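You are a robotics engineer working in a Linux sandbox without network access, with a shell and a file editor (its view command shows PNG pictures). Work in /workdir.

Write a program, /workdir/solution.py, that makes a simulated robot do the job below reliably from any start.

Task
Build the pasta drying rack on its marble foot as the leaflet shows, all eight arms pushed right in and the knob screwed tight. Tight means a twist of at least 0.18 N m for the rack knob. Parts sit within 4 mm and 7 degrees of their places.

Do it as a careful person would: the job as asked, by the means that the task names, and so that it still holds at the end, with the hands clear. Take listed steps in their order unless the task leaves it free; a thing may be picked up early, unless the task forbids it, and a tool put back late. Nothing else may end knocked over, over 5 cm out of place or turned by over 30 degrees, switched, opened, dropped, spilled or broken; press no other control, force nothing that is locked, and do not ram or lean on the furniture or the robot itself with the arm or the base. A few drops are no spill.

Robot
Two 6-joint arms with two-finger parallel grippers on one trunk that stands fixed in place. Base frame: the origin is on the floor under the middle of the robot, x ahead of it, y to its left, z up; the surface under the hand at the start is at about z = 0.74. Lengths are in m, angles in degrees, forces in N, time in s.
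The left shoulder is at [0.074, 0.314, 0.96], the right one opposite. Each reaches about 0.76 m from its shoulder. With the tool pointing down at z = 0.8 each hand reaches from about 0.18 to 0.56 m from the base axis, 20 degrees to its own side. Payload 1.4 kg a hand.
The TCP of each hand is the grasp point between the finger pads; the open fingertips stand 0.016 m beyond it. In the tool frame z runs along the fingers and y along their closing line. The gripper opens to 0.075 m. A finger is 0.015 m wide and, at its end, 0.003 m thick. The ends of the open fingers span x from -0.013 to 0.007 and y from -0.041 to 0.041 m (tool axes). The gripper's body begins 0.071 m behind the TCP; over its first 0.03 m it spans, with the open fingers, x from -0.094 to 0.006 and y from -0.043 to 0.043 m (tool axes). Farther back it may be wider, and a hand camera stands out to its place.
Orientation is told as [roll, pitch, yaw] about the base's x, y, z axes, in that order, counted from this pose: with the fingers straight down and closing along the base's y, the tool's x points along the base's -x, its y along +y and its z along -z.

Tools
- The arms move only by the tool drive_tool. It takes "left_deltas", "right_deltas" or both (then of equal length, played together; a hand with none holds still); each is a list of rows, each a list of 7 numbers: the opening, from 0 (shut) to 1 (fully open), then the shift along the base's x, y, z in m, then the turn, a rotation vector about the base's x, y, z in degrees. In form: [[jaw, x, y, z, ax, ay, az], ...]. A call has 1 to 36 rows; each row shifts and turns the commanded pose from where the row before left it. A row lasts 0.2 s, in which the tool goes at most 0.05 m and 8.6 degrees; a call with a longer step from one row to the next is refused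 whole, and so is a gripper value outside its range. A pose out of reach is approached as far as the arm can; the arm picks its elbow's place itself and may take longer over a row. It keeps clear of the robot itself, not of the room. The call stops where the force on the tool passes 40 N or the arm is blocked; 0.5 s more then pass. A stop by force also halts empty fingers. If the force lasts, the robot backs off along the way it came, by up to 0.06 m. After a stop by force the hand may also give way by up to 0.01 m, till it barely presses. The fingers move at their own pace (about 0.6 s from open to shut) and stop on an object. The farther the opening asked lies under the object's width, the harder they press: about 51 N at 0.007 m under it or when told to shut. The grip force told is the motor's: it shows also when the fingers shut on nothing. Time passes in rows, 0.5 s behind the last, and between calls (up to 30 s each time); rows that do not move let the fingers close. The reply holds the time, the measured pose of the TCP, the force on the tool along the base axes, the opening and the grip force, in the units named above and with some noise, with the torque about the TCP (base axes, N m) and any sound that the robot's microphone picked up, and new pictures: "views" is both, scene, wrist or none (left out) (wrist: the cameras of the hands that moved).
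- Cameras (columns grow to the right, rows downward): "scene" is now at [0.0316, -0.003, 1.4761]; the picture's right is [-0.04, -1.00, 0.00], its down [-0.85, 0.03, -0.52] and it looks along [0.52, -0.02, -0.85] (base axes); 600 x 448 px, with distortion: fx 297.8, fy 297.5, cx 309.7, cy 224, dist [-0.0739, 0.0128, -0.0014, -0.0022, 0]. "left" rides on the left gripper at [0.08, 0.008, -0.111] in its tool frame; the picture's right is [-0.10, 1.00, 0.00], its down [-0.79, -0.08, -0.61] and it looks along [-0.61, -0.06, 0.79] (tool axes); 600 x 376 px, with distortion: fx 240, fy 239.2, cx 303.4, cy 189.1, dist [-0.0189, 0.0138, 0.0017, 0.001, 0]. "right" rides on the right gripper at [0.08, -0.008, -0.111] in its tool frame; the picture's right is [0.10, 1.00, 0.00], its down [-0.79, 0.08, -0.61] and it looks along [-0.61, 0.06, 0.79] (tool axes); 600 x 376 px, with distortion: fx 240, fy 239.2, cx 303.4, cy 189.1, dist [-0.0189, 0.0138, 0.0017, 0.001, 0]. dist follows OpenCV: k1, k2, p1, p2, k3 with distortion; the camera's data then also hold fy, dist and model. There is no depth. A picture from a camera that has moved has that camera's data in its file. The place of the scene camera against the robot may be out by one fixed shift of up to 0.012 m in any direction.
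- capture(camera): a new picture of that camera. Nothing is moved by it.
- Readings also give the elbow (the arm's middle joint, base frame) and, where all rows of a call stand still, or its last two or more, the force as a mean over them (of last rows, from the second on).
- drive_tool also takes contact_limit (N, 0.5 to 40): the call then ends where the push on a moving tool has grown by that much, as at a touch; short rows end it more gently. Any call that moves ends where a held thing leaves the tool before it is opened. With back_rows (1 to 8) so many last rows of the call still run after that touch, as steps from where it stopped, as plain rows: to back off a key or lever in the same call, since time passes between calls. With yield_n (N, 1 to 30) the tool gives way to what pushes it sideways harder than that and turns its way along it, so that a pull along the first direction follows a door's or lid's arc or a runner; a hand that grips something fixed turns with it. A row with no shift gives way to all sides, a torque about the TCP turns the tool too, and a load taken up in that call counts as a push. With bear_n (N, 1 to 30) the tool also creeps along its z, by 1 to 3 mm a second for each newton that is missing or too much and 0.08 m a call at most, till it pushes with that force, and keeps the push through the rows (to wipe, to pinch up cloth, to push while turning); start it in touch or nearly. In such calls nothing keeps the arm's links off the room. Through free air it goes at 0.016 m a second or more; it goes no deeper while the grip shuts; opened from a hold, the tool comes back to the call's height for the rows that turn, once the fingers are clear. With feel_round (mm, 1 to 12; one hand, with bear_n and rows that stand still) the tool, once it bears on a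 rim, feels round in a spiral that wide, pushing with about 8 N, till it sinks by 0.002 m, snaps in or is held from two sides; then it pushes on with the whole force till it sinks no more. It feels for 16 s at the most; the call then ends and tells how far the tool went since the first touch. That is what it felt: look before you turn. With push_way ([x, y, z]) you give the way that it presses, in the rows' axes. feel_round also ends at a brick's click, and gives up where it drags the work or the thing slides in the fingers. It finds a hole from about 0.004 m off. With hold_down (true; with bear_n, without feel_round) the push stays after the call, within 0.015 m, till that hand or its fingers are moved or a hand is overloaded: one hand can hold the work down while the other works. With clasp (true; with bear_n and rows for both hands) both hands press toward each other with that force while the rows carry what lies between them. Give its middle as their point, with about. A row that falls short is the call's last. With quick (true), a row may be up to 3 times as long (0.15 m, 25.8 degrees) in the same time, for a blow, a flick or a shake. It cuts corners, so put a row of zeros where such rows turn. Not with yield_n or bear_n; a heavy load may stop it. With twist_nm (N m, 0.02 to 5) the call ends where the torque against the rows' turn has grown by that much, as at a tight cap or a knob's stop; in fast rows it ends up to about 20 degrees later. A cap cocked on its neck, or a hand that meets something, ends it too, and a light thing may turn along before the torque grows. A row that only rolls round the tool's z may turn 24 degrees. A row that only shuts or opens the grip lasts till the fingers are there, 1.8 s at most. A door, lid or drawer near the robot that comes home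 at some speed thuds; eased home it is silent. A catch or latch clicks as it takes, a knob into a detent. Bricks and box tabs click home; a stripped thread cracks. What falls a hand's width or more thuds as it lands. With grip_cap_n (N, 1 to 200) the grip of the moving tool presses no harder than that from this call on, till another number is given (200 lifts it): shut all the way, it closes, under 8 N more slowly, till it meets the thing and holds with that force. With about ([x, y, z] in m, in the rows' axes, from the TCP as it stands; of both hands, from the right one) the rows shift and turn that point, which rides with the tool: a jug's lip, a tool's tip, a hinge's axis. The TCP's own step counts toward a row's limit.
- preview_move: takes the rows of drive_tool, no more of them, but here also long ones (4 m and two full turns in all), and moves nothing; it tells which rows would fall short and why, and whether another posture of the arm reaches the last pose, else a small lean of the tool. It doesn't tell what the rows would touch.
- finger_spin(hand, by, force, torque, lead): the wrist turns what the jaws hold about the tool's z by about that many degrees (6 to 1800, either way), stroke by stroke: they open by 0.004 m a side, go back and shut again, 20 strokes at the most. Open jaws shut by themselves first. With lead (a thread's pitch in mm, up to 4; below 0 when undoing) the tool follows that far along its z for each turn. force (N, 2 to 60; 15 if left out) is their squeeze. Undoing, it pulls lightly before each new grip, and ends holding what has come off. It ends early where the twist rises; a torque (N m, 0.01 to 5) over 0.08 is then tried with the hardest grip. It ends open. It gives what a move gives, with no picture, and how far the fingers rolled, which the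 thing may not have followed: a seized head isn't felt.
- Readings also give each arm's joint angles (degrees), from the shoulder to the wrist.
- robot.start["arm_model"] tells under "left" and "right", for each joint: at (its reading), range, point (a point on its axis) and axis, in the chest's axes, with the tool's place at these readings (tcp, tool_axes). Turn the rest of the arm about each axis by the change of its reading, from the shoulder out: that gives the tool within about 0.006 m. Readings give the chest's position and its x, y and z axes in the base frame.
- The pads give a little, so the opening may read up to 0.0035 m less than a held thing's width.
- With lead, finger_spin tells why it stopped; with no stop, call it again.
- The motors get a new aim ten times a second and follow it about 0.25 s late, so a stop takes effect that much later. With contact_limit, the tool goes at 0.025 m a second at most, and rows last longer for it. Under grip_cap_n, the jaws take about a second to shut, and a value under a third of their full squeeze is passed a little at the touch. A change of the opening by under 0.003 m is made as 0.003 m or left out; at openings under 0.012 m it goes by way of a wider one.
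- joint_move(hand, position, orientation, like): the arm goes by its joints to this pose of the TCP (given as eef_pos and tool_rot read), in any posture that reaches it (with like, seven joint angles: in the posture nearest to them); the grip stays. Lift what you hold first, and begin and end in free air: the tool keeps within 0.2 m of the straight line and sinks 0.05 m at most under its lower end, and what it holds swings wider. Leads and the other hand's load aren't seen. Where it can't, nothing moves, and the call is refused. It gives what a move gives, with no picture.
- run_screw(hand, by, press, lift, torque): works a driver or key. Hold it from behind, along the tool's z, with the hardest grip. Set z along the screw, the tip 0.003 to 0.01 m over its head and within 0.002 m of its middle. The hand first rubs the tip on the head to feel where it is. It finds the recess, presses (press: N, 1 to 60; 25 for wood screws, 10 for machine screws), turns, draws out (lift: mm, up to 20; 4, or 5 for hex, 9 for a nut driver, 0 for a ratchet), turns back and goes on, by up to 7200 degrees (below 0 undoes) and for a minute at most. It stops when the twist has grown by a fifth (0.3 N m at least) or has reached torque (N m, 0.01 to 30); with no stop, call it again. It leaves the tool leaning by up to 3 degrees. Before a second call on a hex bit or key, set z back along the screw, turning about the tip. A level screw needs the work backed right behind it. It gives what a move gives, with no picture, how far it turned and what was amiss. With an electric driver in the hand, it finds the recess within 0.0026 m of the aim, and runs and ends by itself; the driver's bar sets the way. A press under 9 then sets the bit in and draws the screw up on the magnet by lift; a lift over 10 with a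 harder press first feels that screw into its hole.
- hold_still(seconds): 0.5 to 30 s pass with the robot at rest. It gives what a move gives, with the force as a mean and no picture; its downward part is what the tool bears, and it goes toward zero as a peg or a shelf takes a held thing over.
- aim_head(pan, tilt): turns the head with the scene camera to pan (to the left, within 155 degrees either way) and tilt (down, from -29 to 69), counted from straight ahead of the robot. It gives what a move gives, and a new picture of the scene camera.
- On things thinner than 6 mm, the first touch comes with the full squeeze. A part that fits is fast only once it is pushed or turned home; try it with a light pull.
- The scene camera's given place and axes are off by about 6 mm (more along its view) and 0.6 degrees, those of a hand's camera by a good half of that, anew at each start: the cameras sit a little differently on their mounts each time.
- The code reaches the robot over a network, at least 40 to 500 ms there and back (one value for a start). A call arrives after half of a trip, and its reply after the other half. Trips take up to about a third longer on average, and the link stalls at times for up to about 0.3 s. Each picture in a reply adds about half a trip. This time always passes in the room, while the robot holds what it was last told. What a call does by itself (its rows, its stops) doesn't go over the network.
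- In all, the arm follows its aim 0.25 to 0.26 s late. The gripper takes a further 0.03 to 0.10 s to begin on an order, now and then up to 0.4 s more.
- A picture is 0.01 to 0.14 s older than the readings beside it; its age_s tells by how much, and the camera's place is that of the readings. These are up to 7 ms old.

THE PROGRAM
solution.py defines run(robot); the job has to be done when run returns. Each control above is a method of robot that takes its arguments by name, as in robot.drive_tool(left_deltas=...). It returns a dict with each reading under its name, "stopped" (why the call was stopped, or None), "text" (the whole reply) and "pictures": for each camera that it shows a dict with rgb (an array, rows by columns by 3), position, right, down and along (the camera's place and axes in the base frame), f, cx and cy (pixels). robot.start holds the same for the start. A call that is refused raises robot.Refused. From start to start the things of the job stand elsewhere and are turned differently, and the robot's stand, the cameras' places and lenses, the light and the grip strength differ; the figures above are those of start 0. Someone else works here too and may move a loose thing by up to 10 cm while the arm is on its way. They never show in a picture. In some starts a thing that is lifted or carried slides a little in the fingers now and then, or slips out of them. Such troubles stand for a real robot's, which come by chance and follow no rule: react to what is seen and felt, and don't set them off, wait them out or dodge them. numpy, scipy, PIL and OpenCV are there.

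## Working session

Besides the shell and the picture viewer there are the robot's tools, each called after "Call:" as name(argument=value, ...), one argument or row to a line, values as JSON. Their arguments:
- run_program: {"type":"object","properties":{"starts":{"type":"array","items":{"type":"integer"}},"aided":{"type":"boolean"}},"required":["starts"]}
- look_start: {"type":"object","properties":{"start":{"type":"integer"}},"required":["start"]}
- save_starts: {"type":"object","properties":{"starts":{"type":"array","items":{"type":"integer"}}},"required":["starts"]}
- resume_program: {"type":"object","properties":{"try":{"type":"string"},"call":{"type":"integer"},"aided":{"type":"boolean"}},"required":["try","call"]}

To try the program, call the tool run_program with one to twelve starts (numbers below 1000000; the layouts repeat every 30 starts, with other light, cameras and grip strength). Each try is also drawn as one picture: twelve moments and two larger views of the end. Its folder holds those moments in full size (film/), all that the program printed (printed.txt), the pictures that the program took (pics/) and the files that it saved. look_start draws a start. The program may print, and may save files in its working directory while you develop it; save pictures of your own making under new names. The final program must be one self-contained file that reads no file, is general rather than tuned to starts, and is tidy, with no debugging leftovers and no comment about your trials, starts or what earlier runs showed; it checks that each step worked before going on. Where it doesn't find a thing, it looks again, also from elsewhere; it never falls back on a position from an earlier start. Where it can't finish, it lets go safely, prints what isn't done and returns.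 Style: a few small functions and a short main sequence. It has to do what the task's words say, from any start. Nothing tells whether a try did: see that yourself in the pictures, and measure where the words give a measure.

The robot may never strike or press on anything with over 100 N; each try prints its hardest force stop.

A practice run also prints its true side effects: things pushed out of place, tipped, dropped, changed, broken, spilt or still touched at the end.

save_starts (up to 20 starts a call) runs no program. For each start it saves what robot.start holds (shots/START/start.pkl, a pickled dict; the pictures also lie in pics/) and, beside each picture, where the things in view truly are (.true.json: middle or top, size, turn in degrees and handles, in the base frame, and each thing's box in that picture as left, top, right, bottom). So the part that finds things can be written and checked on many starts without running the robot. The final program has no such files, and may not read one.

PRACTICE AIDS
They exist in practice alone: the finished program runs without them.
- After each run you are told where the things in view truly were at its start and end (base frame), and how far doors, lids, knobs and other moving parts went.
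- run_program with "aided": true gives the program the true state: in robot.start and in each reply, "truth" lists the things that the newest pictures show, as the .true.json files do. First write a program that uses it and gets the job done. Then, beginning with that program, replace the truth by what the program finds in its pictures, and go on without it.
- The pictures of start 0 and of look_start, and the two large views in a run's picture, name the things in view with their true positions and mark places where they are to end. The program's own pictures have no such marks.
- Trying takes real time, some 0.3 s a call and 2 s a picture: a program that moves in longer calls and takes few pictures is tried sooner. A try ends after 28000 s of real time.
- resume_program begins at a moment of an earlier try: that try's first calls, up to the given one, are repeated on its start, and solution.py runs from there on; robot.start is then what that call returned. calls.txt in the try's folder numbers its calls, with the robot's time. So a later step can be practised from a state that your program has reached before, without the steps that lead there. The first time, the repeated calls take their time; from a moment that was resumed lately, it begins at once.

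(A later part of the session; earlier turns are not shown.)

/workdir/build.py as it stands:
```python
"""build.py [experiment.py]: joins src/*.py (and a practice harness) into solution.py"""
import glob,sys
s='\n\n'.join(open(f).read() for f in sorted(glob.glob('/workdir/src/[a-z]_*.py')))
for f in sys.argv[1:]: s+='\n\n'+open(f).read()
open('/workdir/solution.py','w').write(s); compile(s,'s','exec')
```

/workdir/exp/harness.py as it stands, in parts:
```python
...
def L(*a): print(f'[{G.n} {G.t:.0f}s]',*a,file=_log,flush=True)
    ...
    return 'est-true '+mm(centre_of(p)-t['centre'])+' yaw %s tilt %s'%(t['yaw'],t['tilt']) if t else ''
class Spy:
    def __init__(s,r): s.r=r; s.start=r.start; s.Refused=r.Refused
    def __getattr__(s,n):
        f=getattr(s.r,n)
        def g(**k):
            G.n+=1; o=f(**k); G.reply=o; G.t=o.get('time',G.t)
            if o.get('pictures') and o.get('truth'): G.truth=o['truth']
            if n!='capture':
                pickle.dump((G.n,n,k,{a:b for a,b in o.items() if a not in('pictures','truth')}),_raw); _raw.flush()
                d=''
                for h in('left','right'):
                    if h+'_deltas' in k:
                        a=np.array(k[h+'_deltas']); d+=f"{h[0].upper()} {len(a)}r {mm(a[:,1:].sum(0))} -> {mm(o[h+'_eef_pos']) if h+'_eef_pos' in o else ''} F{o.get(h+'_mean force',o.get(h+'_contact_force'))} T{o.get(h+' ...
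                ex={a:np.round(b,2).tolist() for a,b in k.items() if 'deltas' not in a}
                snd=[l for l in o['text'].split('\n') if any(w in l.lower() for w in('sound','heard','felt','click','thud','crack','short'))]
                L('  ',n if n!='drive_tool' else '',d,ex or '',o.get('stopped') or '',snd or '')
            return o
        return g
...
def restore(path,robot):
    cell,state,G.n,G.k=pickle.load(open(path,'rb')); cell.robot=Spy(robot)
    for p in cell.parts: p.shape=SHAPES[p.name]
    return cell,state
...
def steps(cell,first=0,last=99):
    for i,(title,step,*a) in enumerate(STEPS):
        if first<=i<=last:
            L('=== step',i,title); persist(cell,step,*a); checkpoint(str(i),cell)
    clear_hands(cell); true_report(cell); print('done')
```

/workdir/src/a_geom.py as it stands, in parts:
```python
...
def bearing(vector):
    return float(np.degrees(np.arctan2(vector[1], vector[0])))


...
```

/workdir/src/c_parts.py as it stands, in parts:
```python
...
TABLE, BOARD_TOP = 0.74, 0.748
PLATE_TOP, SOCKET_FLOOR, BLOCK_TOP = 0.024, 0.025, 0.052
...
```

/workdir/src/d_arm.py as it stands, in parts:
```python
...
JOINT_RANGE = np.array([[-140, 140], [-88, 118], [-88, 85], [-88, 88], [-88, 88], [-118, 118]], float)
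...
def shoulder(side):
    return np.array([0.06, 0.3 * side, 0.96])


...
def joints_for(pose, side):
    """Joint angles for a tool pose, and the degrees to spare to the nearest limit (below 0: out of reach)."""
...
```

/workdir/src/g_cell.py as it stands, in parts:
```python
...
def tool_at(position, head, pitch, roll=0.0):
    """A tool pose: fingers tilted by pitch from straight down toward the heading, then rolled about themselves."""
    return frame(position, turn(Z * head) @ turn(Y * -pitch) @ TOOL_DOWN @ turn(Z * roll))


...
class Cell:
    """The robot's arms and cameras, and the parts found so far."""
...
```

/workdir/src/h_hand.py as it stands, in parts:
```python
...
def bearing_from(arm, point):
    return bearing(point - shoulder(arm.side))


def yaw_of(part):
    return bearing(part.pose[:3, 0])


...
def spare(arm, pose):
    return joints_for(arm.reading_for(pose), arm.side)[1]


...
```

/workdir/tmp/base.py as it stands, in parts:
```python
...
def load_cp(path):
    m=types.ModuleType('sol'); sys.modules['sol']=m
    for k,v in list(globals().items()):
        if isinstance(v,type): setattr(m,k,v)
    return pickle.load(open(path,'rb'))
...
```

```bash
cd /workdir && cat src/b_vision.py src/c_parts.py
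```

```text
# ---------------------------------------------------------------- pictures


def blur(image, sigma):
    return cv2.GaussianBlur(image, (0, 0), sigma)


def ramp(values, low, high):
    return np.clip((values - low) / (high - low), 0, 1)


def sample(image, pixels, how=cv2.INTER_LINEAR):
    grid = pixels.reshape(len(pixels), -1, 2).astype(np.float32)
    found = cv2.remap(image, grid, None, how, borderMode=cv2.BORDER_REPLICATE)
    return found.reshape(pixels.shape[:-1] + image.shape[2:])


class Picture:
    """A camera's picture, with maps of its materials. The green table gives the white balance."""

    def __init__(self, data, grey=None):
        axes = np.array([data["right"], data["down"], data["along"]]).T
        self.pose = frame(data["position"], Rotation.from_matrix(axes).as_matrix())
        self.focal = np.array([data["f"], data.get("fy", data["f"])], float)
        self.centre = np.array([data["cx"], data["cy"]], float) - 0.5
        self.dist = np.array(data.get("dist", np.zeros(5)), float)
        self.rgb = np.asarray(data["rgb"]).astype(np.float32)
        self.size = np.array(self.rgb.shape[1::-1])
        self.light = self.rgb.mean(2)
        logs = np.log(blur(self.rgb, 0.7) + 12)
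        tint = logs[..., :2] - logs[..., 1:]
        self.grey = self.white_balance(tint, grey)
        self.red, self.yellow = np.moveaxis(tint - self.grey, 2, 0)
        self.red = self.red + 0.13 * ramp(self.rgb[..., 0], 232, 248) * ramp(self.yellow, 0.06, 0.11)
        self.wood = ramp(self.red + self.yellow, 0.12, 0.27) * ramp(self.red, -0.01, 0.04)
        self.table = ramp(self.red - 0.3 * self.yellow, -0.045, -0.105) * ramp(self.light, 15, 35)
        plain = (1 - self.wood) * (1 - self.table)
        dark = ramp(self.red - self.yellow, -0.06, 0.03)
        self.woods = self.wood * (1 - dark), self.wood * dark
        self.paper = plain * ramp(self.light, 120, 160)
        self.materials = {WOOD: self.wood, STONE: (1 - self.table) * ramp(self.light, 25, 55)}
        self.detail = np.dstack([0.17 * np.sqrt(self.light + 6), self.red, 0.7 * self.yellow])
        self.slopes = {}

    def white_balance(self, tint, known):
        lit = tint[::3, ::3][self.light[::3, ::3] > 70]
        limit = np.percentile(lit[:, 0], 20) if known is None else known[0] - 0.08
        table = lit[lit[:, 0] < limit]
        if known is not None and len(table) < 2500:
            return known
        return (np.median(table, 0) + [0.13, -0.05]).astype(np.float32)

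    def pixels(self, points):
        """Where points given in the camera's frame appear."""
        flat = np.clip(points[..., :2] / np.maximum(points[..., 2:], 1e-3), -1.8, 1.8)
        x, y = flat[..., 0], flat[..., 1]
        k1, k2, p1, p2, k3 = self.dist
        r2 = x * x + y * y
        radial = 1 + r2 * (k1 + r2 * (k2 + r2 * k3))
        bent = np.stack([x * radial + 2 * p1 * x * y + p2 * (r2 + 2 * x * x),
                         y * radial + 2 * p2 * x * y + p1 * (r2 + 2 * y * y)], -1)
        return bent * self.focal + self.centre

    def rays(self, pixels):
        """Directions, in the camera's frame, in which pixels look."""
        pixels = np.atleast_2d(np.asarray(pixels, float))
        rays = np.c_[(pixels - self.centre) / self.focal, np.ones(len(pixels))]
        for _ in range(12):
            rays[:, :2] += (pixels - self.pixels(rays)) / self.focal
        return rays

    def inside(self, pixels, margin=3):
        return np.all((pixels > margin) & (pixels < self.size - 1 - margin), -1)

    def silhouette(self, clouds):
        """The pixels that the convex hulls of these clouds of points (camera's frame) cover."""
        image = np.zeros(self.light.shape, np.uint8)
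        for points in clouds:
            if points[:, 2].min() > 0.02:
                cv2.fillConvexPoly(image, cv2.convexHull((self.pixels(points) * 16).astype(np.int32)), 1, shift=4)
        return image > 0

    def slope(self, material, scale):
        """Gradient of a material's map, and the strength of edges by direction, at a scale in pixels."""
        if (material, scale) not in self.slopes:
            image = blur(self.materials.get(material, 0 * self.wood), scale) * 2.5 * scale
            gy, gx = np.gradient(image)
            if scale not in self.slopes:
                dy, dx = np.gradient(blur(self.detail, 0.8), axis=(0, 1))
                tensor = np.dstack([(dx * dx).sum(2), (dx * dy).sum(2), (dy * dy).sum(2)])
                tensor /= tensor[..., :1] + tensor[..., 2:] + 0.04 ** 2
                self.slopes[scale] = blur(tensor, scale) * (0.6 + 0.4 * scale)
            self.slopes[material, scale] = np.dstack([gx, gy])
        return self.slopes[material, scale], self.slopes[scale]


# ---------------------------------------------------------------- fitting shapes to pictures


def hidden(points, solids):
    """Which points (camera's frame) lie behind one of the convex solids."""
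    behind = np.zeros(len(points), bool)
    for planes in solids:
        near = planes[:, 3] + 0.0004
        far = points @ planes[:, :3].T + near
        cross = far / np.where(far == near, 1e-9, far - near)
        enter = np.where((far > 0) & (near <= 0), cross, 0).max(1, initial=0)
        leave = np.where((far <= 0) & (near > 0), cross, 1).min(1, initial=1)
        behind |= (enter < leave) & ~((far > 0) & (near > 0)).any(1)
    return behind


def masked(points, balls):
    """Which points (camera's frame) lie in or behind one of the balls."""
    depth = np.linalg.norm(points, axis=1, keepdims=True)
    along = points / depth @ balls[:, :3].T
    nearest = np.clip(along, 0, depth)
    return ((balls[:, :3] ** 2).sum(1) - 2 * nearest * along + nearest ** 2 < balls[:, 3] ** 2).any(1)


class View:
    """A picture, with the solids and balls (camera's frame) that may hide a thing in it."""

    def __init__(self, picture, solids=(), balls=np.zeros((0, 4))):
        self.picture, self.solids, self.balls = picture, list(solids), balls


class Outline:
    """The edge points of a shape that a view should show, and how steps along root's columns move them."""

    def __init__(self, view, shape, pose, root, spacing=2.5):
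        picture, shape = view.picture, shape.at(pose)
        points = shape.edges[:, :3]
        facing = [(shape.edges[:, k:k + 3] * points).sum(1) < 0 for k in (6, 9)]
        border = facing[0] ^ facing[1]
        pixels = picture.pixels(points)
        seen = np.where(shape.edges[:, 12] > 0, border, facing[0] | facing[1]) & (points[:, 2] > 0.02)
        index = np.flatnonzero(seen & picture.inside(pixels))
        along = picture.pixels(points[index] + 1e-4 * shape.edges[index, 3:6]) - pixels[index]
        cells = np.c_[pixels[index] // spacing, np.arctan2(along[:, 1], along[:, 0]) % np.pi // 0.8, border[index]]
        kept = np.unique(cells @ [1e6, 1e2, 10, 1], return_index=True)[1]
        kept = kept[~masked(points[index[kept]], view.balls)]
        kept = kept[~hidden(points[index[kept]], shape.solids + view.solids)]
        edges, points = shape.edges[index[kept]], points[index[kept]]
        self.picture, self.pixels, self.border = picture, pixels[index[kept]], border[index[kept]]
        self.material = edges[:, 13].astype(int)
        outward = picture.pixels(points + 1e-4 * (edges[:, 6:9] + edges[:, 9:12])) - self.pixels
        self.normals = unit(along[kept])[:, ::-1] * [1, -1]
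        self.normals *= np.where((outward * self.normals).sum(1) < 0, -1, 1)[:, None]
        moves = root[:3].T[:, None] + np.cross(np.radians(root[3:]).T[:, None], points - pose[:3, 3])
        self.motion = np.moveaxis(picture.pixels(points + 0.01 * moves) - self.pixels, 0, 2) / 0.01
        self.rates = np.einsum("ij,ijk->ik", self.normals, self.motion)

    def __len__(self):
        return len(self.pixels)

    def match(self, steps, scale):
        """How well the outline, moved by each of the steps, lies on the picture's edges."""
        score = np.zeros(len(steps))
        for material in np.unique(self.material):
            own = self.material == material
            nx, ny = self.normals[own].T
            pixels = self.pixels[own] + np.moveaxis(self.motion[own] @ steps.T, 2, 0)
            slope, tensor = (sample(image, pixels) for image in self.picture.slope(material, scale))
            contrast = -(slope[..., 0] * nx + slope[..., 1] * ny) * self.border[own]
            edge = tensor[..., 0] * (nx * nx - 0.3) + 2 * tensor[..., 1] * nx * ny + tensor[..., 2] * (ny * ny - 0.3)
            score += (contrast + 0.6 * edge).sum(1)
        return score / len(self)

    def offsets(self, reach):
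        """For each point: how far off the most fitting edge lies, how sure that is, and its drop in brightness."""
        picture, run = self.picture, np.arange(-reach - 2, reach + 2.1, 0.5)
        line = self.pixels[:, None] + run[:, None] * self.normals[:, None]
        side = (self.normals[:, ::-1] * [1, -1])[:, None]
        profile = sum(sample(picture.detail, line + k * side, cv2.INTER_CUBIC) for k in (-1, 0, 1)) / 3
        strength = np.linalg.norm(profile[:, 5:-3] - profile[:, 3:-5], axis=2)
        merit = strength / (strength + 0.1) * np.exp(-0.7 * (run[4:-4] / reach) ** 2)
        for material in np.intersect1d(self.material, list(picture.materials)):
            own = (self.material == material) & self.border
            if own.any():
                share = sample(picture.materials[material], line[own])
                merit[own] *= (0.25 + 0.75 * share[:, :-8]) * (1 - 0.35 * share[:, 8:])
        peak = (strength[:, 1:-1] >= strength[:, :-2]) & (strength[:, 1:-1] > strength[:, 2:])
        best = (merit[:, 1:-1] * peak).argmax(1)
        rows = np.arange(len(best))
        a, b, c = (strength[rows, best + k] for k in range(3))
        offset = run[5:-5][best] + 0.25 * np.clip((a - c) / np.minimum(a - 2 * b + c, -1e-6), -1, 1)
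        inner, outer = profile[rows, best + 1, 0] ** 2, profile[rows, best + 9, 0] ** 2
        return offset, ramp(b, 0.015, 0.09) * peak[rows, best], (inner - outer) / (inner + outer)


class Fit:
    """Lays a shape onto a view, from an expected pose (camera's frame) that may be off by root @ x, x of unit spread.

    Gives x, its covariance, the pose, and the share of the outline that lies on edges."""

    GLARE = 0.84  # pixels by which the bright side of an edge spreads

    def __init__(self, view, shape, pose, root):
        self.view, self.shape, self.expected, self.root = view, shape, pose, root
        self.x, self.covariance, self.quality, self.count = np.zeros(6), np.eye(6), 0.0, 0
        self.search()
        for reach in (4, 3, 2, 2):
            self.settle(reach)

    @property
    def pose(self):
        return nudged(self.expected, self.root @ self.x)

    def outline(self, spacing):
        return Outline(self.view, self.shape, self.pose, self.root, spacing)

    def search(self):
        """Coarse alignment: narrow a cloud of guesses down to where the outline lies on edges."""
        random, cloud = np.random.default_rng(0), np.eye(len(self.x))
        for _ in range(14):
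            outline = self.outline(4)
            play = np.sqrt(((outline.rates @ cloud) ** 2).sum() / max(len(outline), 1))
            if play < 0.8:
                return
            scale = min((1, 1.5, 2.5, 4, 6, 9), key=lambda s: abs(s - 0.4 * play))
            steps = random.standard_normal((700, len(self.x))) @ cloud.T
            score = outline.match(steps, scale) - 0.004 * ((self.x + steps) ** 2).sum(1)
            best = steps[np.argsort(-score)[:45]]
            self.x = self.x + best.mean(0)
            cloud = np.linalg.cholesky(np.cov(best.T) + 0.08 * cloud @ cloud.T + 1e-9 * np.eye(len(self.x)))

    def settle(self, reach):
        """Robust least squares, with some allowance for glare, a swollen outline, a shifted picture and a wrong size."""
        outline = self.outline(2.5)
        self.quality, self.count = 0.0, len(outline)
        if self.count < 6:
            return
        offset, sure, drop = outline.offsets(reach)
        offset -= self.GLARE * drop
        growth = ((outline.pixels - outline.pixels.mean(0)) * outline.normals).sum(1)
        rates = np.c_[outline.rates, 0.25 * drop, 0.2 * outline.border, 0.2 * outline.normals,
                      self.shape.size_doubt * growth]
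        before, step = np.r_[self.x, np.zeros(5)], np.zeros(11)
        for _ in range(6):
            weight = sure / (1 + ((offset - rates @ step) / (0.25 * reach)) ** 2) ** 2 / (0.5 + self.count / 150)
            covariance = np.linalg.inv((rates.T * weight) @ rates + np.eye(11))
            step = covariance @ (rates.T @ (weight * offset) - before)
        self.x, self.covariance = self.x + step[:6], covariance[:6, :6]
        self.quality = (sure * (np.abs(offset - rates @ step) < 0.8)).sum() / max(self.count, 20)
# ---------------------------------------------------------------- the parts of the rack (m)

TABLE, BOARD_TOP = 0.74, 0.748
PLATE_TOP, SOCKET_FLOOR, BLOCK_TOP = 0.024, 0.025, 0.052
TENON, SHOULDER, SPINDLE_TOP, POST_TOP = 0.0285, 0.1625, 0.262, 0.283
HUB_FACE, ARM_END, HOLE_DEPTH = 0.030, 0.080, 0.018
THREAD_PITCH = 0.00125
ALONG_X = frame(rotation=turn(Y * 90))


def hub_shape(hole_angle):
    shape = loft(8, [(-0.015, 0.0602), (0.015, 0.0602)]) + opening(4, 0.0149, frame(Z * 0.015))
    for k in range(4):
        shape += opening(16, 0.013, standing(0, 0, 0, hole_angle + 90 * k) @ frame(X * HUB_FACE) @ ALONG_X)
    return shape


FOOT = (loft(4, [(0, 0.15), (PLATE_TOP, 0.15)], STONE, 0.004, 0.0022)
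        + loft(4, [(PLATE_TOP, 0.056), (BLOCK_TOP, 0.056)]) + opening(4, 0.021, frame(Z * BLOCK_TOP)))
POST = (loft(4, [(0, 0.0164), (0.003, 0.02), (TENON, 0.02)])
        + loft(4, [(TENON, 0.028), (SHOULDER, 0.028)], bevel=0.0009)
        + loft(4, [(SHOULDER, 0.014), (SPINDLE_TOP - 0.004, 0.014), (SPINDLE_TOP, 0.0094)])
        + loft(16, [(SPINDLE_TOP, 0.008), (POST_TOP, 0.008)]))
POST.size_doubt = 0.02
LIGHT_HUB, DARK_HUB = hub_shape(0), hub_shape(45)
SPACER = loft(32, [(-0.02, 0.034), (0.02, 0.034)]) + opening(24, 0.0205, frame(Z * 0.02))
WASHER = loft(32, [(-0.004, 0.044), (0.004, 0.044)]) + opening(12, 0.0092, frame(Z * 0.004))
KNOB = loft(24, [(-0.015, 0.0336), (0.002, 0.0336), (0.008, 0.0305), (0.0125, 0.021), (0.015, 0.007)])
DOWEL = loft(24, [(-ARM_END, 0.009), (0.0015 - ARM_END, 0.012), (ARM_END - 0.0015, 0.012), (ARM_END, 0.009)],
             step=0.003).at(ALONG_X)
FREE_END = DOWEL.only(lambda points: points[:, 0] < 0.012 - ARM_END)


class Kind:
    """A kind of part: its shape and hue, and the (pose, yaws) in which it may be found resting."""

    def __init__(self, shape, rests, spread=(6, 6, 5, 4, 4, 5), count=1, dark=False, turns=1, level=0.0, ends=()):
        self.shape, self.rests, self.count, self.dark = shape, rests, count, dark
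        self.spread = np.divide(spread, [1000, 1000, 1000, 1, 1, 1])
        self.turns, self.level, self.ends = turns, level, np.reshape(ends, (-1, 3))


def upright(height, *yaws):
    return frame(Z * (0.745 + height / 2)), yaws or (0,)


def on_side(width, yaws, middle=0.0):
    return frame(Z * (0.745 + width / 2)) @ ALONG_X @ frame(-Z * middle), yaws


KINDS = {
    "marble foot": Kind(FOOT, [(frame(Z * TABLE), range(0, 90, 10))], (7, 7, 5, 0.7, 0.7, 6), turns=4, level=0.785),
    "rack post": Kind(POST, [on_side(0.045, range(0, 360, 5), 0.12)], (8, 8, 7, 2, 2, 2.5), turns=2),
    "light hub": Kind(LIGHT_HUB, [upright(0.03, *range(0, 90, 15))], turns=6),
    "dark hub": Kind(DARK_HUB, [upright(0.03, *range(0, 90, 15))], dark=True, turns=6),
    "wooden spacer": Kind(SPACER, [upright(0.04)]),
    "wooden washer": Kind(WASHER, [upright(0.02)]),
    "rack knob": Kind(KNOB, [upright(0.03)], dark=True),
    "rack arm": Kind(DOWEL, [(frame(Z * 0.758), range(0, 180, 4))], (6, 6, 6, 2, 2, 2), count=8,
                     ends=[X * 0.093, X * -0.093])}
```

```bash
cd /workdir && python3 - <<'E'
s=open('exp/harness.py').read()
s=s.replace("""            if o.get('pictures') and o.get('truth'): G.truth=o['truth']
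""","""            if o.get('pictures') and o.get('truth'): G.truth=o['truth']; depths()
""")
s=s.replace("""class Spy:""","""G.depth={}
def depths():
    T={t['name']:t for t in G.truth}; out=[]
    for t in G.truth:
        if t['name']=='rack arm' and t['centre'][2]>0.85:
            n='dark hub' if t['centre'][2]>0.975 else 'light hub'; h=T.get(n); f=T.get('marble foot') or T.get('rack post')
            if h:
                v=np.subtract(t['centre'],h['centre'])*1000
                if np.linalg.norm(v)<104: out.append((n[0],round(bearing(v)),round(float(np.linalg.norm(v)),1)))
    s=' '.join('%s%d:%.1f'%o for o in sorted(out))
    if s and s!=G.depth: G.depth=s; L('DEPTH',s,[(n[:6],T[n]['yaw'],T[n]['tilt']) for n in ('marble foot','light hub','dark hub') if n in T])
class Spy:""")
open('exp/harness.py','w').write(s)
E
cat > exp/slide.py <<'E'
LIMIT=1500
def main(robot):
    cell,_=restore('/workdir/runs/033_start137/cp_7.pkl',robot)
    d=Cell.drive
    def drive(self,arm,*a,**k):
        r=d(self,arm,*a,**k)
        if arm is self.right: self.robot.capture(camera='scene')
        return r
    Cell.drive=drive
    steps(cell,8,10)
E
python3 build.py exp/harness.py exp/slide.py; grep -n "checkpoint" runs/033_start137/log.txt; sed -n 583,588p runs/033_start137/calls.txt | cut -c1-150; cat tmp/base.py; grep -E "^\[(4[5-9]|5[0-9]|60) " runs/033_start229/log.txt | cut -c1-220
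```

```text
102:[35 122s] === checkpoint 0 call 35
132:[49 148s] === checkpoint 1 call 49
208:[91 242s] === checkpoint 2 call 91
295:[126 309s] === checkpoint 3 call 126
736:[338 625s] === checkpoint 4 call 338
806:[368 674s] === checkpoint 5 call 368
885:[398 723s] === checkpoint 6 call 398
1331:[585 1014s] === checkpoint 7 call 585
1471:[631 1073s] === checkpoint 8 call 631
1561:[661 1119s] === checkpoint 9 call 661
1703:[772 1427s] === checkpoint 10 call 772
1739:[776 1444s] === checkpoint 11 call 776
583 1013.8 s drive_tool
584 1014.0 s capture
585 1014.5 s capture
586 1020.3 s drive_tool
587 1020.5 s capture
588 1024.9 s drive_tool
import sys; sys.path.insert(0,'/workdir')
import pickle, json, time, glob
for f in sorted(glob.glob('/workdir/src/[a-z]_*.py')): exec(compile(open(f).read(),f,'exec'))
from dev import pose as rpose, q6, Kin, Rec
np.set_printoptions(precision=2,suppress=True,linewidth=200)
def tile(ims,cols,w,h,out='tmp/a.png',labels=None):
    T=[]
    for k,im in enumerate(ims):
        s=min(w/im.shape[1],h/im.shape[0]); im=cv2.resize(im,None,fx=s,fy=s,interpolation=cv2.INTER_AREA if s<1 else cv2.INTER_CUBIC)[:h,:w]
        c=np.zeros((h,w,3),np.uint8); c[:im.shape[0],:im.shape[1]]=im
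        if labels: cv2.putText(c,str(labels[k]),(4,16),0,0.5,(0,255,255),1)
        T.append(c)
    while len(T)%cols: T.append(T[0]*0)
    cv2.imwrite(out,np.vstack([np.hstack(T[i:i+cols]) for i in range(0,len(T),cols)]))
def bright(pic,sc=1,gamma=0.7):
    return cv2.resize((255*(pic.rgb[:,:,::-1]/255)**gamma).astype(np.uint8),None,fx=sc,fy=sc,interpolation=cv2.INTER_CUBIC)
def draw_balls(im,pic,B,sc):
    B=moved(B,inv(pic.pose)); m=np.zeros(im.shape[:2],np.uint8)
    for b in B:
        if b[2]<b[3]+0.005 or np.abs(b[:2]/b[2]).max()>1.7: continue
        d=unit(b[:3]); u=unit(np.cross(d,X)); v=np.cross(d,u); a=np.linspace(0,6.28,16)[:,None]
        cv2.fillPoly(m,[((pic.pixels(b[:3]+b[3]*(u*np.cos(a)+v*np.sin(a)))+0.5)*sc).astype(np.int32)],1)
    cv2.drawContours(im,cv2.findContours(m,cv2.RETR_LIST,cv2.CHAIN_APPROX_NONE)[0],-1,(0,0,255),1)
    return im
def draw_outline(im,view,shape,pose,sc):
    o=Outline(view,shape,pose,np.eye(6)*1e-3)
    if not len(o): return o.pixels
    off,sure,drop=o.offsets(2)
    for p,d,s in zip(o.pixels,off-0.84*drop,sure):
        cv2.circle(im,tuple(np.round(((p+0.5)*sc-0.5)*16).astype(int)),int(5*sc+4),(255,0,0) if abs(d)<0.8 and s>0.3 else (0,0,255),-1,cv2.LINE_AA,4)
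    return o.pixels
def true_pose(t):
    T=standing(*t['centre'],t['yaw'])
    if t['name']=='rack post': T=T@frame((0,0,0),turn(X*-90))@frame(-Z*0.1415)
    if t['name']=='marble foot': T=T@frame(-Z*0.026)
    return T
import types
def load_cp(path):
    m=types.ModuleType('sol'); sys.modules['sol']=m
    for k,v in list(globals().items()):
        if isinstance(v,type): setattr(m,k,v)
    return pickle.load(open(path,'rb'))
def mm(s): return '('+' '.join('%.1f'%v for v in np.r_[np.asarray(s[:3])*1000])+(' | '+' '.join('%.1f'%v for v in s[3:]) if len(s)>3 else '')+')'
def named(cell,n): return [p for p in cell.parts if p.name==n]
[45 125s] #88 left sees marble foot: True q0.71 n297 |x|1.2 step (1.3 0.2 1.0 | -0.1 -0.6 0.0) est-true (18.3 1.1 0.5) yaw -126.0 tilt 0
[46 128s]     L 11r (-56.5 -78.7 0.6 | -0.3 -0.1 -19.3) -> (435.7 -28.4 782.7) F[-3.08, 8.61, 0.83] T[-0.76, 0.22, 0.09] gap 0.0558    
[47 129s]     L 1r (0.0 0.0 0.0 | 0.0 0.0 0.0) -> (434.7 -29.8 782.3) F[3.59, 0.41, 0.27] T[-0.01, 0.09, 0.05] gap 0.0747    
[48 131s]     L 7r (0.5 0.1 69.1 | 0.0 0.1 0.0) -> (432.6 -27.9 850.2) F[-0.68, 0.22, -2.44] T[0.01, -0.03, 0.01] gap 0.075    
[49 131s] #89 left sees marble foot: True q0.91 n294 |x|1.3 step (1.0 2.5 1.7 | -0.2 -0.3 0.4) est-true (15.8 -1.3 0.1) yaw -143.0 tilt 0
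[49 131s] === checkpoint 1 call 49
[49 131s] === step 2 the post
[50 138s]     R 31r (223.7 335.0 -18.3 | -2.7 -9.0 61.4) -> (410.0 -220.6 970.8) F[-2.53, -0.96, -0.73] T[0.04, 0.01, 0.03] gap 0.075    
[51 138s] #90 right sees marble foot: True q0.87 n327 |x|1.4 step (-1.6 -0.7 -3.7 | -0.5 0.1 -0.1) est-true (15.6 -1.0 0.0) yaw -143.0 tilt 0
[51 138s] #91 right sees rack knob: None q0.00 n0 |x|0.0 step (0.0 0.0 0.0 | 0.0 0.0 0.0) est-true (14.8 -1.7 -0.5) yaw -60.0 tilt 20
[51 138s] #92 right sees rack post: True q0.88 n168 |x|1.1 step (-0.7 -0.0 -0.6 | 0.4 0.0 -0.3) est-true (16.1 -2.0 -0.2) yaw -90.0 tilt 90
[51 138s] #93 right sees rack arm: None q0.00 n0 |x|0.0 step (0.0 0.0 0.0 | 0.0 0.0 0.0) est-true (-15.4 9.8 -3.6) yaw -93.0 tilt 11
[51 138s] #94 right sees rack arm: None q0.00 n0 |x|0.0 step (0.0 0.0 0.0 | 0.0 0.0 0.0) est-true (-18.8 10.8 -3.9) yaw -93.0 tilt 11
[51 138s] #95 right sees rack arm: None q0.00 n5 |x|0.7 step (1.6 0.2 -0.3 | 0.0 -0.4 -0.2) est-true (-15.6 10.6 -3.6) yaw -93.0 tilt 11
[51 138s] #96 right sees wooden washer: True q0.92 n52 |x|0.5 step (-0.6 0.0 0.3 | -0.3 -0.1 0.3) est-true (17.2 -4.5 -1.5) yaw 90.0 tilt 0
[51 138s] #97 right sees rack arm: False q0.70 n14 |x|1.5 step (-2.6 -0.0 -1.6 | -0.2 0.0 0.2) est-true (-14.8 11.0 -3.8) yaw -93.0 tilt 11
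[51 138s] #98 right sees rack arm: True q0.76 n25 |x|1.3 step (-2.2 0.1 -1.5 | -0.2 0.1 0.2) est-true (-13.6 11.0 -4.0) yaw -93.0 tilt 11
[51 138s] #99 right sees dark hub: True q0.89 n187 |x|0.8 step (-0.9 0.3 1.1 | -0.1 0.2 0.1) est-true (17.5 -4.1 -0.1) yaw -90.0 tilt 0
[51 138s] #100 right sees rack arm: True q0.85 n20 |x|0.2 step (-0.2 0.0 -0.0 | 0.0 0.0 0.0) est-true (-12.3 10.5 -3.5) yaw -93.0 tilt 11
[51 138s] #101 right sees wooden spacer: True q1.00 n71 |x|0.4 step (0.1 -0.2 -0.1 | -0.2 0.0 0.3) est-true (19.4 -1.6 -0.2) yaw 147.0 tilt 0
[51 138s] #102 right sees rack arm: None q0.59 n12 |x|1.2 step (-2.8 -0.6 2.3 | 0.4 -0.1 0.5) est-true (-10.9 9.3 -5.2) yaw -93.0 tilt 11
[51 138s] #103 right sees rack arm: None q0.00 n0 |x|0.0 step (0.0 0.0 0.0 | 0.0 0.0 0.0) est-true (26.4 5.6 -3.4) yaw -93.0 tilt 11
[51 138s] #104 right sees light hub: True q0.88 n114 |x|0.8 step (0.0 -0.3 0.3 | -0.8 -0.2 0.6) est-true (22.1 -6.4 -0.2) yaw 127.0 tilt 0
[52 144s]     R 23r (68.8 19.0 -115.8 | -4.1 29.9 -11.4) -> (479.9 -203.4 855.1) F[-8.68, -1.69, -0.69] T[0.0, -0.03, 0.02] gap 0.0418    
[53 144s] #105 right sees rack post: True q0.91 n192 |x|1.5 step (-0.2 -2.1 -2.4 | 0.0 -0.0 -0.1) est-true (15.2 -2.0 0.0) yaw -90.0 tilt 90
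[54 146s]     R 5r (-3.8 -0.6 -41.4 | 0.2 0.0 0.0) -> (475.7 -203.5 814.0) F[-0.4, -0.35, 0.91] T[-0.01, 0.02, -0.01] gap 0.0418    
[55 146s] #106 right sees rack post: True q0.89 n168 |x|0.6 step (0.5 0.3 -1.3 | 0.1 -0.0 0.0) est-true (15.2 -2.0 -0.1) yaw -90.0 tilt 90
[56 148s]     R 5r (-1.7 -0.1 -38.0 | 0.3 -0.3 0.0) -> (474.6 -203.9 777.1) F[-0.87, -0.1, 1.79] T[-0.03, -0.01, -0.02] gap 0.0418    
[57 149s]     R 3r (-0.7 0.4 -3.9 | -0.1 -0.0 0.2) -> (473.6 -203.9 772.6) F[-0.28, -0.18, 1.38] T[0.0, 0.01, 0.03] gap 0.0418    
[58 150s]     R 1r (0.0 0.0 0.0 | 0.0 0.0 0.0) -> (473.6 -203.9 772.7) F[1.73, 0.7, 0.52] T[-0.01, 0.11, 0.03] gap 0.0273    
[59 152s]     R 9r (2.1 -0.1 69.5 | -0.0 0.0 0.0) -> (475.9 -202.9 839.2) F[0.29, -0.08, -2.64] T[-0.04, 0.01, 0.02] gap 0.0273    
[60 152s] #107 right sees rack post: True q0.99 n76 |x|0.5 step (-0.0 -0.0 -0.6 | -0.0 0.0 0.1) est-true (15.4 -2.3 0.2) yaw -90.0 tilt 90
[60 152s] TROUBLE OutOfReach('the right arm has no way to reach there') ['fit_post', 'best_seat', 'cheapest']
[60 152s] TROUBLE OutOfReach('the right arm has no way to reach there') ['fit_post', 'best_seat', 'cheapest']
[60 152s] TROUBLE OutOfReach('the right arm has no way to reach there') ['fit_post', 'best_seat', 'cheapest']
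```

```bash
cd /workdir && cat src/d_arm.py src/e_belief.py; cat > tmp/t5.py <<'E'
exec(open('/workdir/tmp/base.py').read())
cell,*_=load_cp('runs/033_start229/cp_1.pkl')
foot=cell.rack['marble foot']; print(foot.position, yaw_of(foot), bearing_from(cell.right,foot.position), cell.site)
for x in (0.44,0.455,0.47,0.485,0.5):
  for y in (-0.12,-0.07,-0.03):
    p=np.array([x,y,TABLE]); print(x,y,round(np.linalg.norm((p-shoulder(-1))[:2]),3),end=' ')
    for pitch in (-12,-9,-6,-4,0):
        t=[tool_at(p+Z*(up+SOCKET_FLOOR+0.108),bearing_from(cell.right,p),90+pitch) for up in (0.02,0.06)]
        print(pitch,[round(spare(cell.right,q)) for q in t],end=' ')
    print(joints_for(t[0],-1)[0])
print(JOINT_RANGE)
E
python3 tmp/t5.py
```

```text
# ---------------------------------------------------------------- an arm's build

UPPER_ARM, FOREARM, WRIST_LINK = np.array([0, 0, 0.264]), np.array([0.245, 0, 0.06]), 0.074
WRIST_TO_TCP = np.array([0.044, 0, 0.166])
JOINT_RANGE = np.array([[-140, 140], [-88, 118], [-88, 85], [-88, 88], [-88, 88], [-118, 118]], float)
JOINT_AXES = (Z, Y, Y, Y, Z, X)
LINKS = (0.02 * X, UPPER_ARM, FOREARM, WRIST_LINK * X, 0 * X, turn(Y * 90) @ WRIST_TO_TCP)
FULL_GAP = 0.075
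HAND_CAMERA = np.array([0.085, 0, -0.12])
STAND = np.array([[1, 0, 0, -0.17], [0, 0, 1, -0.862], [0, 1, 0, -0.435], [0, -1, 0, -0.435]])


def shoulder(side):
    return np.array([0.06, 0.3 * side, 0.96])


def linkage(joints, side):
    """The tool's pose, with a point on each joint's axis and those axes."""
    rotation, points, axes = np.eye(3), [shoulder(side)], []
    for angle, axis, link in zip(joints, JOINT_AXES, LINKS):
        axes.append(rotation @ axis)
        rotation = rotation @ turn(axis * angle)
        points.append(points[-1] + rotation @ link)
    return frame(points[-1], rotation @ ALONG_X[:3, :3]), np.array(points[:-1]), np.array(axes)


def joints_for(pose, side):
    """Joint angles for a tool pose, and the degrees to spare to the nearest limit (below 0: out of reach)."""
    wrist = carry(pose, -WRIST_TO_TCP) - shoulder(side)
    swing = bearing(wrist)
    back = turn(Z * -swing)
    tool = back @ pose[:3, :3] @ ALONG_X[:3, :3].T
    pitch, yaw = np.degrees([np.arctan2(-tool[2, 0], tool[0, 0]), np.arcsin(np.clip(tool[1, 0], -1, 1))])
    roll = np.degrees(np.arctan2(-tool[1, 2], tool[1, 1]))
    far, _, high = back @ wrist - LINKS[0] - turn(Y * pitch) @ LINKS[3]
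    span, upper, fore = np.hypot(far, high), UPPER_ARM[2], np.linalg.norm(FOREARM)
    cosines = [(upper ** 2 + span ** 2 - fore ** 2) / (2 * upper * span),
               (span ** 2 - upper ** 2 - fore ** 2) / (2 * upper * fore)]
    lift, bend = np.degrees(np.arccos(np.clip(cosines, -1, 1)))
    lean, elbow = bearing((high, far)) - lift, bend - bearing(FOREARM[::-2])
    joints = np.array([swing, lean, elbow, wrap(pitch - lean - elbow), yaw, roll])
    spare = np.minimum(joints - JOINT_RANGE[:, 0], JOINT_RANGE[:, 1] - joints).min()
    return joints, min(spare, (upper + fore - span - 0.002) * 1000)


def beads(a, b, radius, spacing=1.0):
    count = int(np.ceil(np.linalg.norm(np.subtract(b, a)) / radius / spacing)) + 1
    return np.c_[np.linspace(a, b, count), np.full(count, radius)]


FINGER = np.vstack([beads((0.007 - r, r, z), (far + r, r, z), r, 1.3) for z, far, r in (
    (0.014, -0.001, 0.002), (0.010, -0.005, 0.0025), (0.005, -0.009, 0.003), (0.0, -0.014, 0.004),
    (-0.006, -0.022, 0.005), (-0.013, -0.032, 0.0065), (-0.021, -0.046, 0.009), (-0.032, -0.075, 0.012))])
PALM = np.vstack([beads((x, -0.048, -0.064), (x, 0.048, -0.064), 0.021) for x in (-0.012, -0.044, -0.076)]
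                 + [beads((-0.044, 0, -0.09), (-0.044, 0, -0.18), 0.033)])


def hand_balls(gap, side):
    """Balls (x, y, z, radius) that fill the gripper and its camera, in the tool's frame."""
    finger = FINGER + [0, gap / 2, 0, 0]
    camera = HAND_CAMERA + Y * 0.008 * side
    return np.vstack([finger, finger * [1, -1, 1, 1], PALM, beads(camera, (-0.01, 0, -0.1), 0.01), [*camera, 0.022]])


def link_balls(joints, side):
    _, points, axes = linkage(joints, side)
    knuckle = points[2] + 0.06 * unit(turn(axes[2] * -76) @ (points[3] - points[2]))
    return np.vstack([beads(points[1], points[2], 0.045), beads(knuckle, points[3], 0.043),
                      beads(points[4], points[4] + 0.045 * axes[4], 0.034)])


def column_balls(side):
    return beads(shoulder(side) - Z * 0.09, shoulder(side) + Z * 0.02, 0.068)


def room_between(balls, others):
    return (cdist(balls[:, :3], others[:, :3]) - others[:, 3] - balls[:, 3:]).min()


def moved(balls, pose):
    return np.c_[carry(pose, balls[:, :3]), balls[:, 3]]
# ---------------------------------------------------------------- what is known about arms, cameras and parts


def spreads(shift, tilt):
    """Six spreads from those of a shift (mm) and a turn (degrees), each one number or three."""
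    return np.r_[np.ones(3) * shift / 1000, np.ones(3) * tilt]


ON_TABLE = spreads(np.array([1.5, 1.5, 0.3]), np.array([0.1, 0.1, 1.0]))


class Belief:
    """All the small unknown errors, with their joint covariance: a Kalman filter."""

    def __init__(self):
        self.mean, self.covariance = np.zeros(0), np.zeros((0, 0))

    def add(self, spread):
        slots = np.arange(len(spread)) + len(self.mean)
        self.mean, self.covariance = np.pad(self.mean, (0, len(slots))), np.pad(self.covariance, (0, len(slots)))
        self.blur(slots, spread)
        return slots

    def blur(self, slots, spread, keep=1.0):
        """Keeps only that share of what is known about the slots, and adds doubt."""
        self.mean[slots] *= keep
        self.covariance[slots] *= keep
        self.covariance[:, slots] *= keep
        self.covariance[slots, slots] += np.square(spread)

    def doubt(self, pose_of, slots):
        """The root of a pose's covariance, and how the errors follow a step along its columns."""
        pose, rates = pose_of(), np.zeros((6, len(self.mean)))
        for slot in slots:
            self.mean[slot] += 1e-5
            rates[:, slot] = step_between(pose, pose_of()) / 1e-5
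            self.mean[slot] -= 1e-5
        root = np.linalg.cholesky(rates @ self.covariance @ rates.T + np.diag(spreads(0.15, 0.1) ** 2))
        return root, np.linalg.solve(root, rates @ self.covariance).T

    def learn(self, gain, fit):
        self.mean += gain @ fit.x
        self.covariance -= gain @ (np.eye(6) - fit.covariance) @ gain.T


class Body:
    """Something that rests on or is held by another body (or the room), at a pose known only roughly."""

    def __init__(self, belief, name, shape=None):
        self.belief, self.name, self.shape = belief, name, shape
        self.own = belief.add(np.zeros(6))
        self.holder = self.pivot = self.rest = self.slack = None

    def place(self, holder, pose, spread, about=None):
        """The spread is in the holder's axes, about the body's origin or the given point of the holder."""
        local = pose if holder is None else inv(holder.pose) @ pose
        self.holder, self.pivot = holder, frame(local[:3, 3] if about is None else about)
        self.rest, self.slack = inv(self.pivot) @ local, spread
        self.jostle()

    def jostle(self):
        """Forgets where it is within the slack of its place."""
        self.belief.blur(self.own, self.slack, keep=0)

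    def loosen(self, spread):
        self.belief.blur(self.own, spread)

    @property
    def pose(self):
        local = nudged(self.pivot, self.belief.mean[self.own]) @ self.rest
        return local if self.holder is None else self.holder.pose @ local

    @property
    def position(self):
        return self.pose[:3, 3]

    @property
    def offset(self):
        """How far it is from where it was placed, in its holder's axes."""
        return self.belief.mean[self.own][:3]

    @property
    def slots(self):
        return set(self.own) | (set() if self.holder is None else self.holder.slots)

    def rides_on(self, other):
        return self is other or (isinstance(self.holder, Body) and self.holder.rides_on(other)) or self.holder is other


class Arm:
    """An arm as read and as it truly stands: its joints are offset and sag, and some play is left over."""

    PLAY = spreads(1.6, 0.35)

    def __init__(self, belief, name, start):
        self.belief, self.name, self.side = belief, name, 1 if name == "left" else -1
        self.flaws = belief.add(np.r_[np.full(6, 1.5), 0.3, 0.4, 1.0, 1.0, spreads(3, 0.3)])
        self.play = belief.add(self.PLAY)
        self.slots = set(self.flaws) | set(self.play)
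        self.read, self.jaw, self.load, self.width, self.taken_at = None, 1.0, None, 0.0, None
        self.take_readings(start)
        self.camera = Body(belief, name)
        self.camera.place(self, Picture(start["pictures"][name]).pose, spreads(2.5, 0.3))

    def take_readings(self, reply):
        self.gap = reply[self.name + "_finger_gap"]
        rotation = Rotation.from_euler("xyz", reply[self.name + "_tool_rot"], degrees=True).as_matrix()
        read = frame(reply[self.name + "_eef_pos"], rotation @ TOOL_DOWN)
        if self.read is not None:
            step = step_between(self.read, read)
            keep = np.exp(-np.linalg.norm(step[:3]) / 0.25 - np.linalg.norm(step[3:]) / 70)
            self.belief.blur(self.play, self.PLAY * np.sqrt(1 - keep ** 2), keep)
        self.read, self.effects = read, self.flaw_effects(read)

    def flaw_effects(self, read):
        """How each flaw shifts and turns the tool at this reading."""
        _, points, axes = linkage(joints_for(read, self.side)[0], self.side)
        joints = np.vstack([np.cross(np.radians(axes), read[:3, 3] - points).T, axes.T])
        weights = np.array([1.2, 1.0, 0.4, 0.4, 1.0])[:, None] * -9.8 * Z
        centres = np.array([points[1:3].mean(0), points[2:4].mean(0), *points[3:5], carry(read, (-0.044, 0, -0.1))])
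        loads = [axes[j] @ np.cross(centres[k:] - points[j], weights[k:]).sum(0)
                 for j, k in ((1, 0), (2, 1), (3, 3), (4, 4))]
        stand = np.eye(6)
        stand[:3, 3:] = np.cross(np.radians(np.eye(3)), read[:3, 3] - points[0]).T
        return np.c_[joints, joints[:, 1:5] * loads, stand]

    def error(self, effects):
        return effects @ self.belief.mean[self.flaws] + self.belief.mean[self.play]

    @property
    def pose(self):
        return nudged(self.read, self.error(self.effects))

    def reading_for(self, pose):
        read = pose
        for _ in range(3):
            read = nudged(pose, -self.error(self.flaw_effects(read)))
        return read

    def balls(self):
        hand = moved(hand_balls(self.gap, self.side), self.pose)
        return np.vstack([hand, link_balls(joints_for(self.pose, self.side)[0], self.side)])
[ 0.45 -0.03  0.74] 36.72988981991305 34.76344897392757 [ 0.45 -0.03  0.74]
0.44 -0.12 0.42 -12 [18, 21] -9 [11, 19] -6 [3, 17] -4 [-3, 12] 0 [-13, 2] [ 25.35  30.36  67.25 -97.61  -0.     0.  ]
0.44 -0.07 0.444 -12 [21, 26] -9 [13, 24] -6 [6, 19] -4 [1, 14] 0 [-8, 4] [ 31.18  31.54  61.69 -93.23   0.    -0.  ]
0.44 -0.03 0.466 -12 [23, 31] -9 [16, 28] -6 [9, 21] -4 [5, 16] 0 [-5, 7] [ 35.39  33.    56.45 -89.45   0.    -0.  ]
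0.455 -0.12 0.434 -12 [20, 24] -9 [12, 22] -6 [5, 18] -4 [0, 13] 0 [-10, 3] [ 24.5   30.98  64.07 -95.06  -0.     0.  ]
0.455 -0.07 0.457 -12 [22, 29] -9 [15, 27] -6 [8, 20] -4 [3, 15] 0 [-6, 6] [ 30.21  32.36  58.62 -90.99   0.    -0.  ]
0.455 -0.03 0.478 -12 [24, 34] -9 [18, 28] -6 [11, 22] -4 [6, 17] 0 [-3, 8] [ 34.35  33.94  53.46 -87.4    0.    -0.  ]
0.47 -0.12 0.448 -12 [21, 27] -9 [14, 25] -6 [7, 19] -4 [2, 14] 0 [-8, 5] [ 23.7   31.76  60.84 -92.6   -0.     0.  ]
0.47 -0.07 0.47 -12 [23, 32] -9 [16, 28] -6 [10, 21] -4 [5, 16] 0 [-4, 7] [ 29.29  33.29  55.49 -88.78   0.     0.  ]
0.47 -0.03 0.491 -12 [26, 36] -9 [19, 29] -6 [12, 23] -4 [8, 18] 0 [0, 10] [ 33.37  34.97  50.39 -85.36   0.    -0.  ]
0.485 -0.12 0.462 -12 [22, 30] -9 [15, 27] -6 [8, 20] -4 [4, 16] 0 [-5, 6] [ 22.95  32.67  57.55 -90.22   0.     0.  ]
0.485 -0.07 0.483 -12 [25, 35] -9 [18, 29] -6 [11, 22] -4 [7, 18] 0 [-2, 9] [ 28.42  34.33  52.29 -86.61  -0.     0.  ]
0.485 -0.03 0.504 -12 [27, 37] -9 [21, 30] -6 [14, 24] -4 [10, 20] 0 [2, 11] [ 32.43  36.08  47.25 -83.33  -0.    -0.  ]
0.5 -0.12 0.475 -12 [24, 33] -9 [17, 28] -6 [10, 21] -4 [6, 17] 0 [-3, 8] [ 22.25  33.7   54.21 -87.9   -0.    -0.  ]
0.5 -0.07 0.496 -12 [26, 36] -9 [20, 30] -6 [13, 23] -4 [9, 19] 0 [0, 10] [ 27.6   35.45  49.01 -84.46   0.    -0.  ]
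0.5 -0.03 0.516 -12 [29, 38] -9 [22, 32] -6 [16, 25] -4 [12, 21] 0 [4, 13] [ 31.53  37.27  44.03 -81.3   -0.     0.  ]
[[-140.  140.]
 [ -88.  118.]
 [ -88.   85.]
 [ -88.   88.]
 [ -88.   88.]
 [-118.  118.]]
```

Call:
resume_program(
  try="033_start137",
  call=585,
  aided=true,
)

```text
start 137: the program ran to its end; ended at 1134 s after 103 calls; force stops 0; side effects: pasta knob is still touched; picture: runs/034_start137/film.png
truly, at the start (base frame, m): marble foot middle [0.486, -0.157, 0.766], turned -55.0 degrees; rack post middle [0.5, -0.405, 0.772], turned -90.0 degrees; light hub middle [0.625, -0.56, 0.763], turned 50.0 degrees; rack arm middle [0.387, 0.131, 0.764], turned -92.0 degrees; rack arm middle [0.423, 0.129, 0.764], turned -92.0 degrees; rack arm middle [0.463, 0.128, 0.764], turned -92.0 degrees; rack arm middle [0.501, 0.126, 0.764], turned -92.0 degrees; dark hub middle [0.366, -0.571, 0.763], turned 82.0 degrees; rack arm middle [0.539, 0.124, 0.764], turned -92.0 degrees; rack arm middle [0.577, 0.123, 0.764], turned -92.0 degrees; rack arm middle [0.615, 0.121, 0.764], turned -92.0 degrees; rack arm middle [0.653, 0.12, 0.764], turned -92.0 degrees; wooden spacer middle [0.52, -0.475, 0.768], turned -142.0 degrees; wooden washer middle [0.46, -0.54, 0.76], turned 90.0 degrees; rack knob middle [0.381, -0.335, 0.755], turned 57.0 degrees; hub board middle [0.5, -0.48, 0.753], turned -90.0 degrees
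truly, at the end (base frame, m): marble foot middle [0.456, -0.119, 0.766], turned 157.0 degrees; rack post middle [0.456, -0.119, 0.907], turned 154.0 degrees; light hub middle [0.456, -0.119, 0.942], turned -24.0 degrees; rack arm middle [0.54, -0.157, 0.939], turned 155.0 degrees; rack arm middle [0.419, -0.204, 0.939], turned 67.0 degrees; rack arm middle [0.371, -0.081, 0.939], turned -24.0 degrees; rack arm middle [0.492, -0.034, 0.939], turned -113.0 degrees; dark hub middle [0.455, -0.119, 1.012], turned 67.0 degrees; rack arm middle [0.54, -0.081, 1.008], turned -156.0 degrees; rack arm middle [0.493, -0.203, 1.008], turned 115.0 degrees; rack arm middle [0.369, -0.151, 1.008], turned 20.0 degrees; rack arm middle [0.419, -0.034, 1.008], turned -66.0 degrees; wooden spacer middle [0.456, -0.119, 0.977], turned 164.0 degrees; wooden washer middle [0.455, -0.119, 1.031], turned 155.0 degrees; rack knob middle [0.455, -0.119, 1.057], turned -74.0 degrees; arm board middle [0.523, 0.125, 0.751], turned -92.0 degrees
EXC KeyError('right_torque')
```

```bash
cd /workdir && sed -i "s/if arm is self.right: self.robot.capture(camera='scene')/if arm is self.right: q=G.reply; self.robot.capture(camera='scene'); G.reply=q/" exp/slide.py && python3 build.py exp/harness.py exp/slide.py && grep -E "DEPTH|=== step" runs/034_start137/log.txt | cut -c1-220
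```

```text
[585 0s] === step 8 the washer
[587 1020s] DEPTH d-158:92.0 d-64:92.6 d26:92.6 d116:92.2 l-111:92.2 l-22:92.0 l68:92.5 l158:92.5 [('marble', 157.0, 0), ('light ', -22.0, 0), ('dark h', 69.0, 0)]
[627 1063s] DEPTH d-158:92.0 d-64:92.7 d26:92.7 d116:92.2 l-111:92.2 l-22:92.0 l68:92.5 l158:92.5 [('marble', 157.0, 0), ('light ', -22.0, 0), ('dark h', 69.0, 0)]
[629 1063s] === step 9 the knob
[667 1108s] DEPTH d-158:92.0 d-64:92.7 d26:92.7 d115:91.8 l-111:92.2 l-22:92.9 l68:92.5 l158:92.5 [('marble', 157.0, 0), ('light ', -22.0, 0), ('dark h', 69.0, 0)]
[671 1112s] DEPTH d-157:93.3 d-64:92.2 d26:92.2 d116:92.2 l-112:92.5 l-22:92.0 l69:92.2 l158:92.9 [('marble', 157.0, 0), ('light ', -22.0, 0), ('dark h', 69.0, 0)]
[673 1112s] === step 10 tightening the knob
[688 1134s] DEPTH d-160:91.8 d-66:92.3 d24:93.2 d113:92.4 l-114:92.8 l-24:92.2 l67:92.4 l156:93.2 [('marble', 157.0, 0), ('light ', -24.0, 0), ('dark h', 67.0, 0)]
    L('=== step',i,title); persist(cell,step,*a); checkpoint(str(i),cell)
```

Call:
resume_program(
  try="033_start137",
  call=585,
  aided=true,
)

```text
start 137: the program ran to its end; ended at 1611 s after 375 calls; force stops 0; side effects: none; picture: runs/035_start137/film.png
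truly, at the start (base frame, m): marble foot middle [0.486, -0.157, 0.766], turned -55.0 degrees; rack post middle [0.5, -0.405, 0.772], turned -90.0 degrees; light hub middle [0.625, -0.56, 0.763], turned 50.0 degrees; rack arm middle [0.387, 0.131, 0.764], turned -92.0 degrees; rack arm middle [0.423, 0.129, 0.764], turned -92.0 degrees; rack arm middle [0.463, 0.128, 0.764], turned -92.0 degrees; rack arm middle [0.501, 0.126, 0.764], turned -92.0 degrees; dark hub middle [0.366, -0.571, 0.763], turned 82.0 degrees; rack arm middle [0.539, 0.124, 0.764], turned -92.0 degrees; rack arm middle [0.577, 0.123, 0.764], turned -92.0 degrees; rack arm middle [0.615, 0.121, 0.764], turned -92.0 degrees; rack arm middle [0.653, 0.12, 0.764], turned -92.0 degrees; wooden spacer middle [0.52, -0.475, 0.768], turned -142.0 degrees; wooden washer middle [0.46, -0.54, 0.76], turned 90.0 degrees; rack knob middle [0.381, -0.335, 0.755], turned 57.0 degrees; hub board middle [0.5, -0.48, 0.753], turned -90.0 degrees
truly, at the end (base frame, m): marble foot middle [0.456, -0.119, 0.766], turned 156.0 degrees; rack post middle [0.456, -0.119, 0.906], turned 157.0 degrees; light hub middle [0.456, -0.119, 0.942], turned -24.0 degrees; rack arm middle [0.54, -0.156, 0.939], turned 156.0 degrees; rack arm middle [0.421, -0.206, 0.938], turned 69.0 degrees; rack arm middle [0.366, -0.083, 0.938], turned -21.0 degrees; rack arm middle [0.491, -0.031, 0.938], turned -111.0 degrees; dark hub middle [0.456, -0.119, 1.012], turned 63.0 degrees; rack arm middle [0.546, -0.089, 1.008], turned -162.0 degrees; rack arm middle [0.485, -0.206, 1.009], turned 108.0 degrees; rack arm middle [0.348, -0.291, 0.746], turned -24.0 degrees; rack arm middle [0.426, -0.03, 1.008], turned -71.0 degrees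; wooden spacer middle [0.456, -0.118, 0.977], turned 160.0 degrees; wooden washer middle [0.456, -0.119, 1.031], turned -27.0 degrees; rack knob middle [0.456, -0.119, 1.05], turned -44.0 degrees; arm board middle [0.523, 0.125, 0.751], turned -92.0 degrees
EXC Trouble('the rack knob is not where it was')
```

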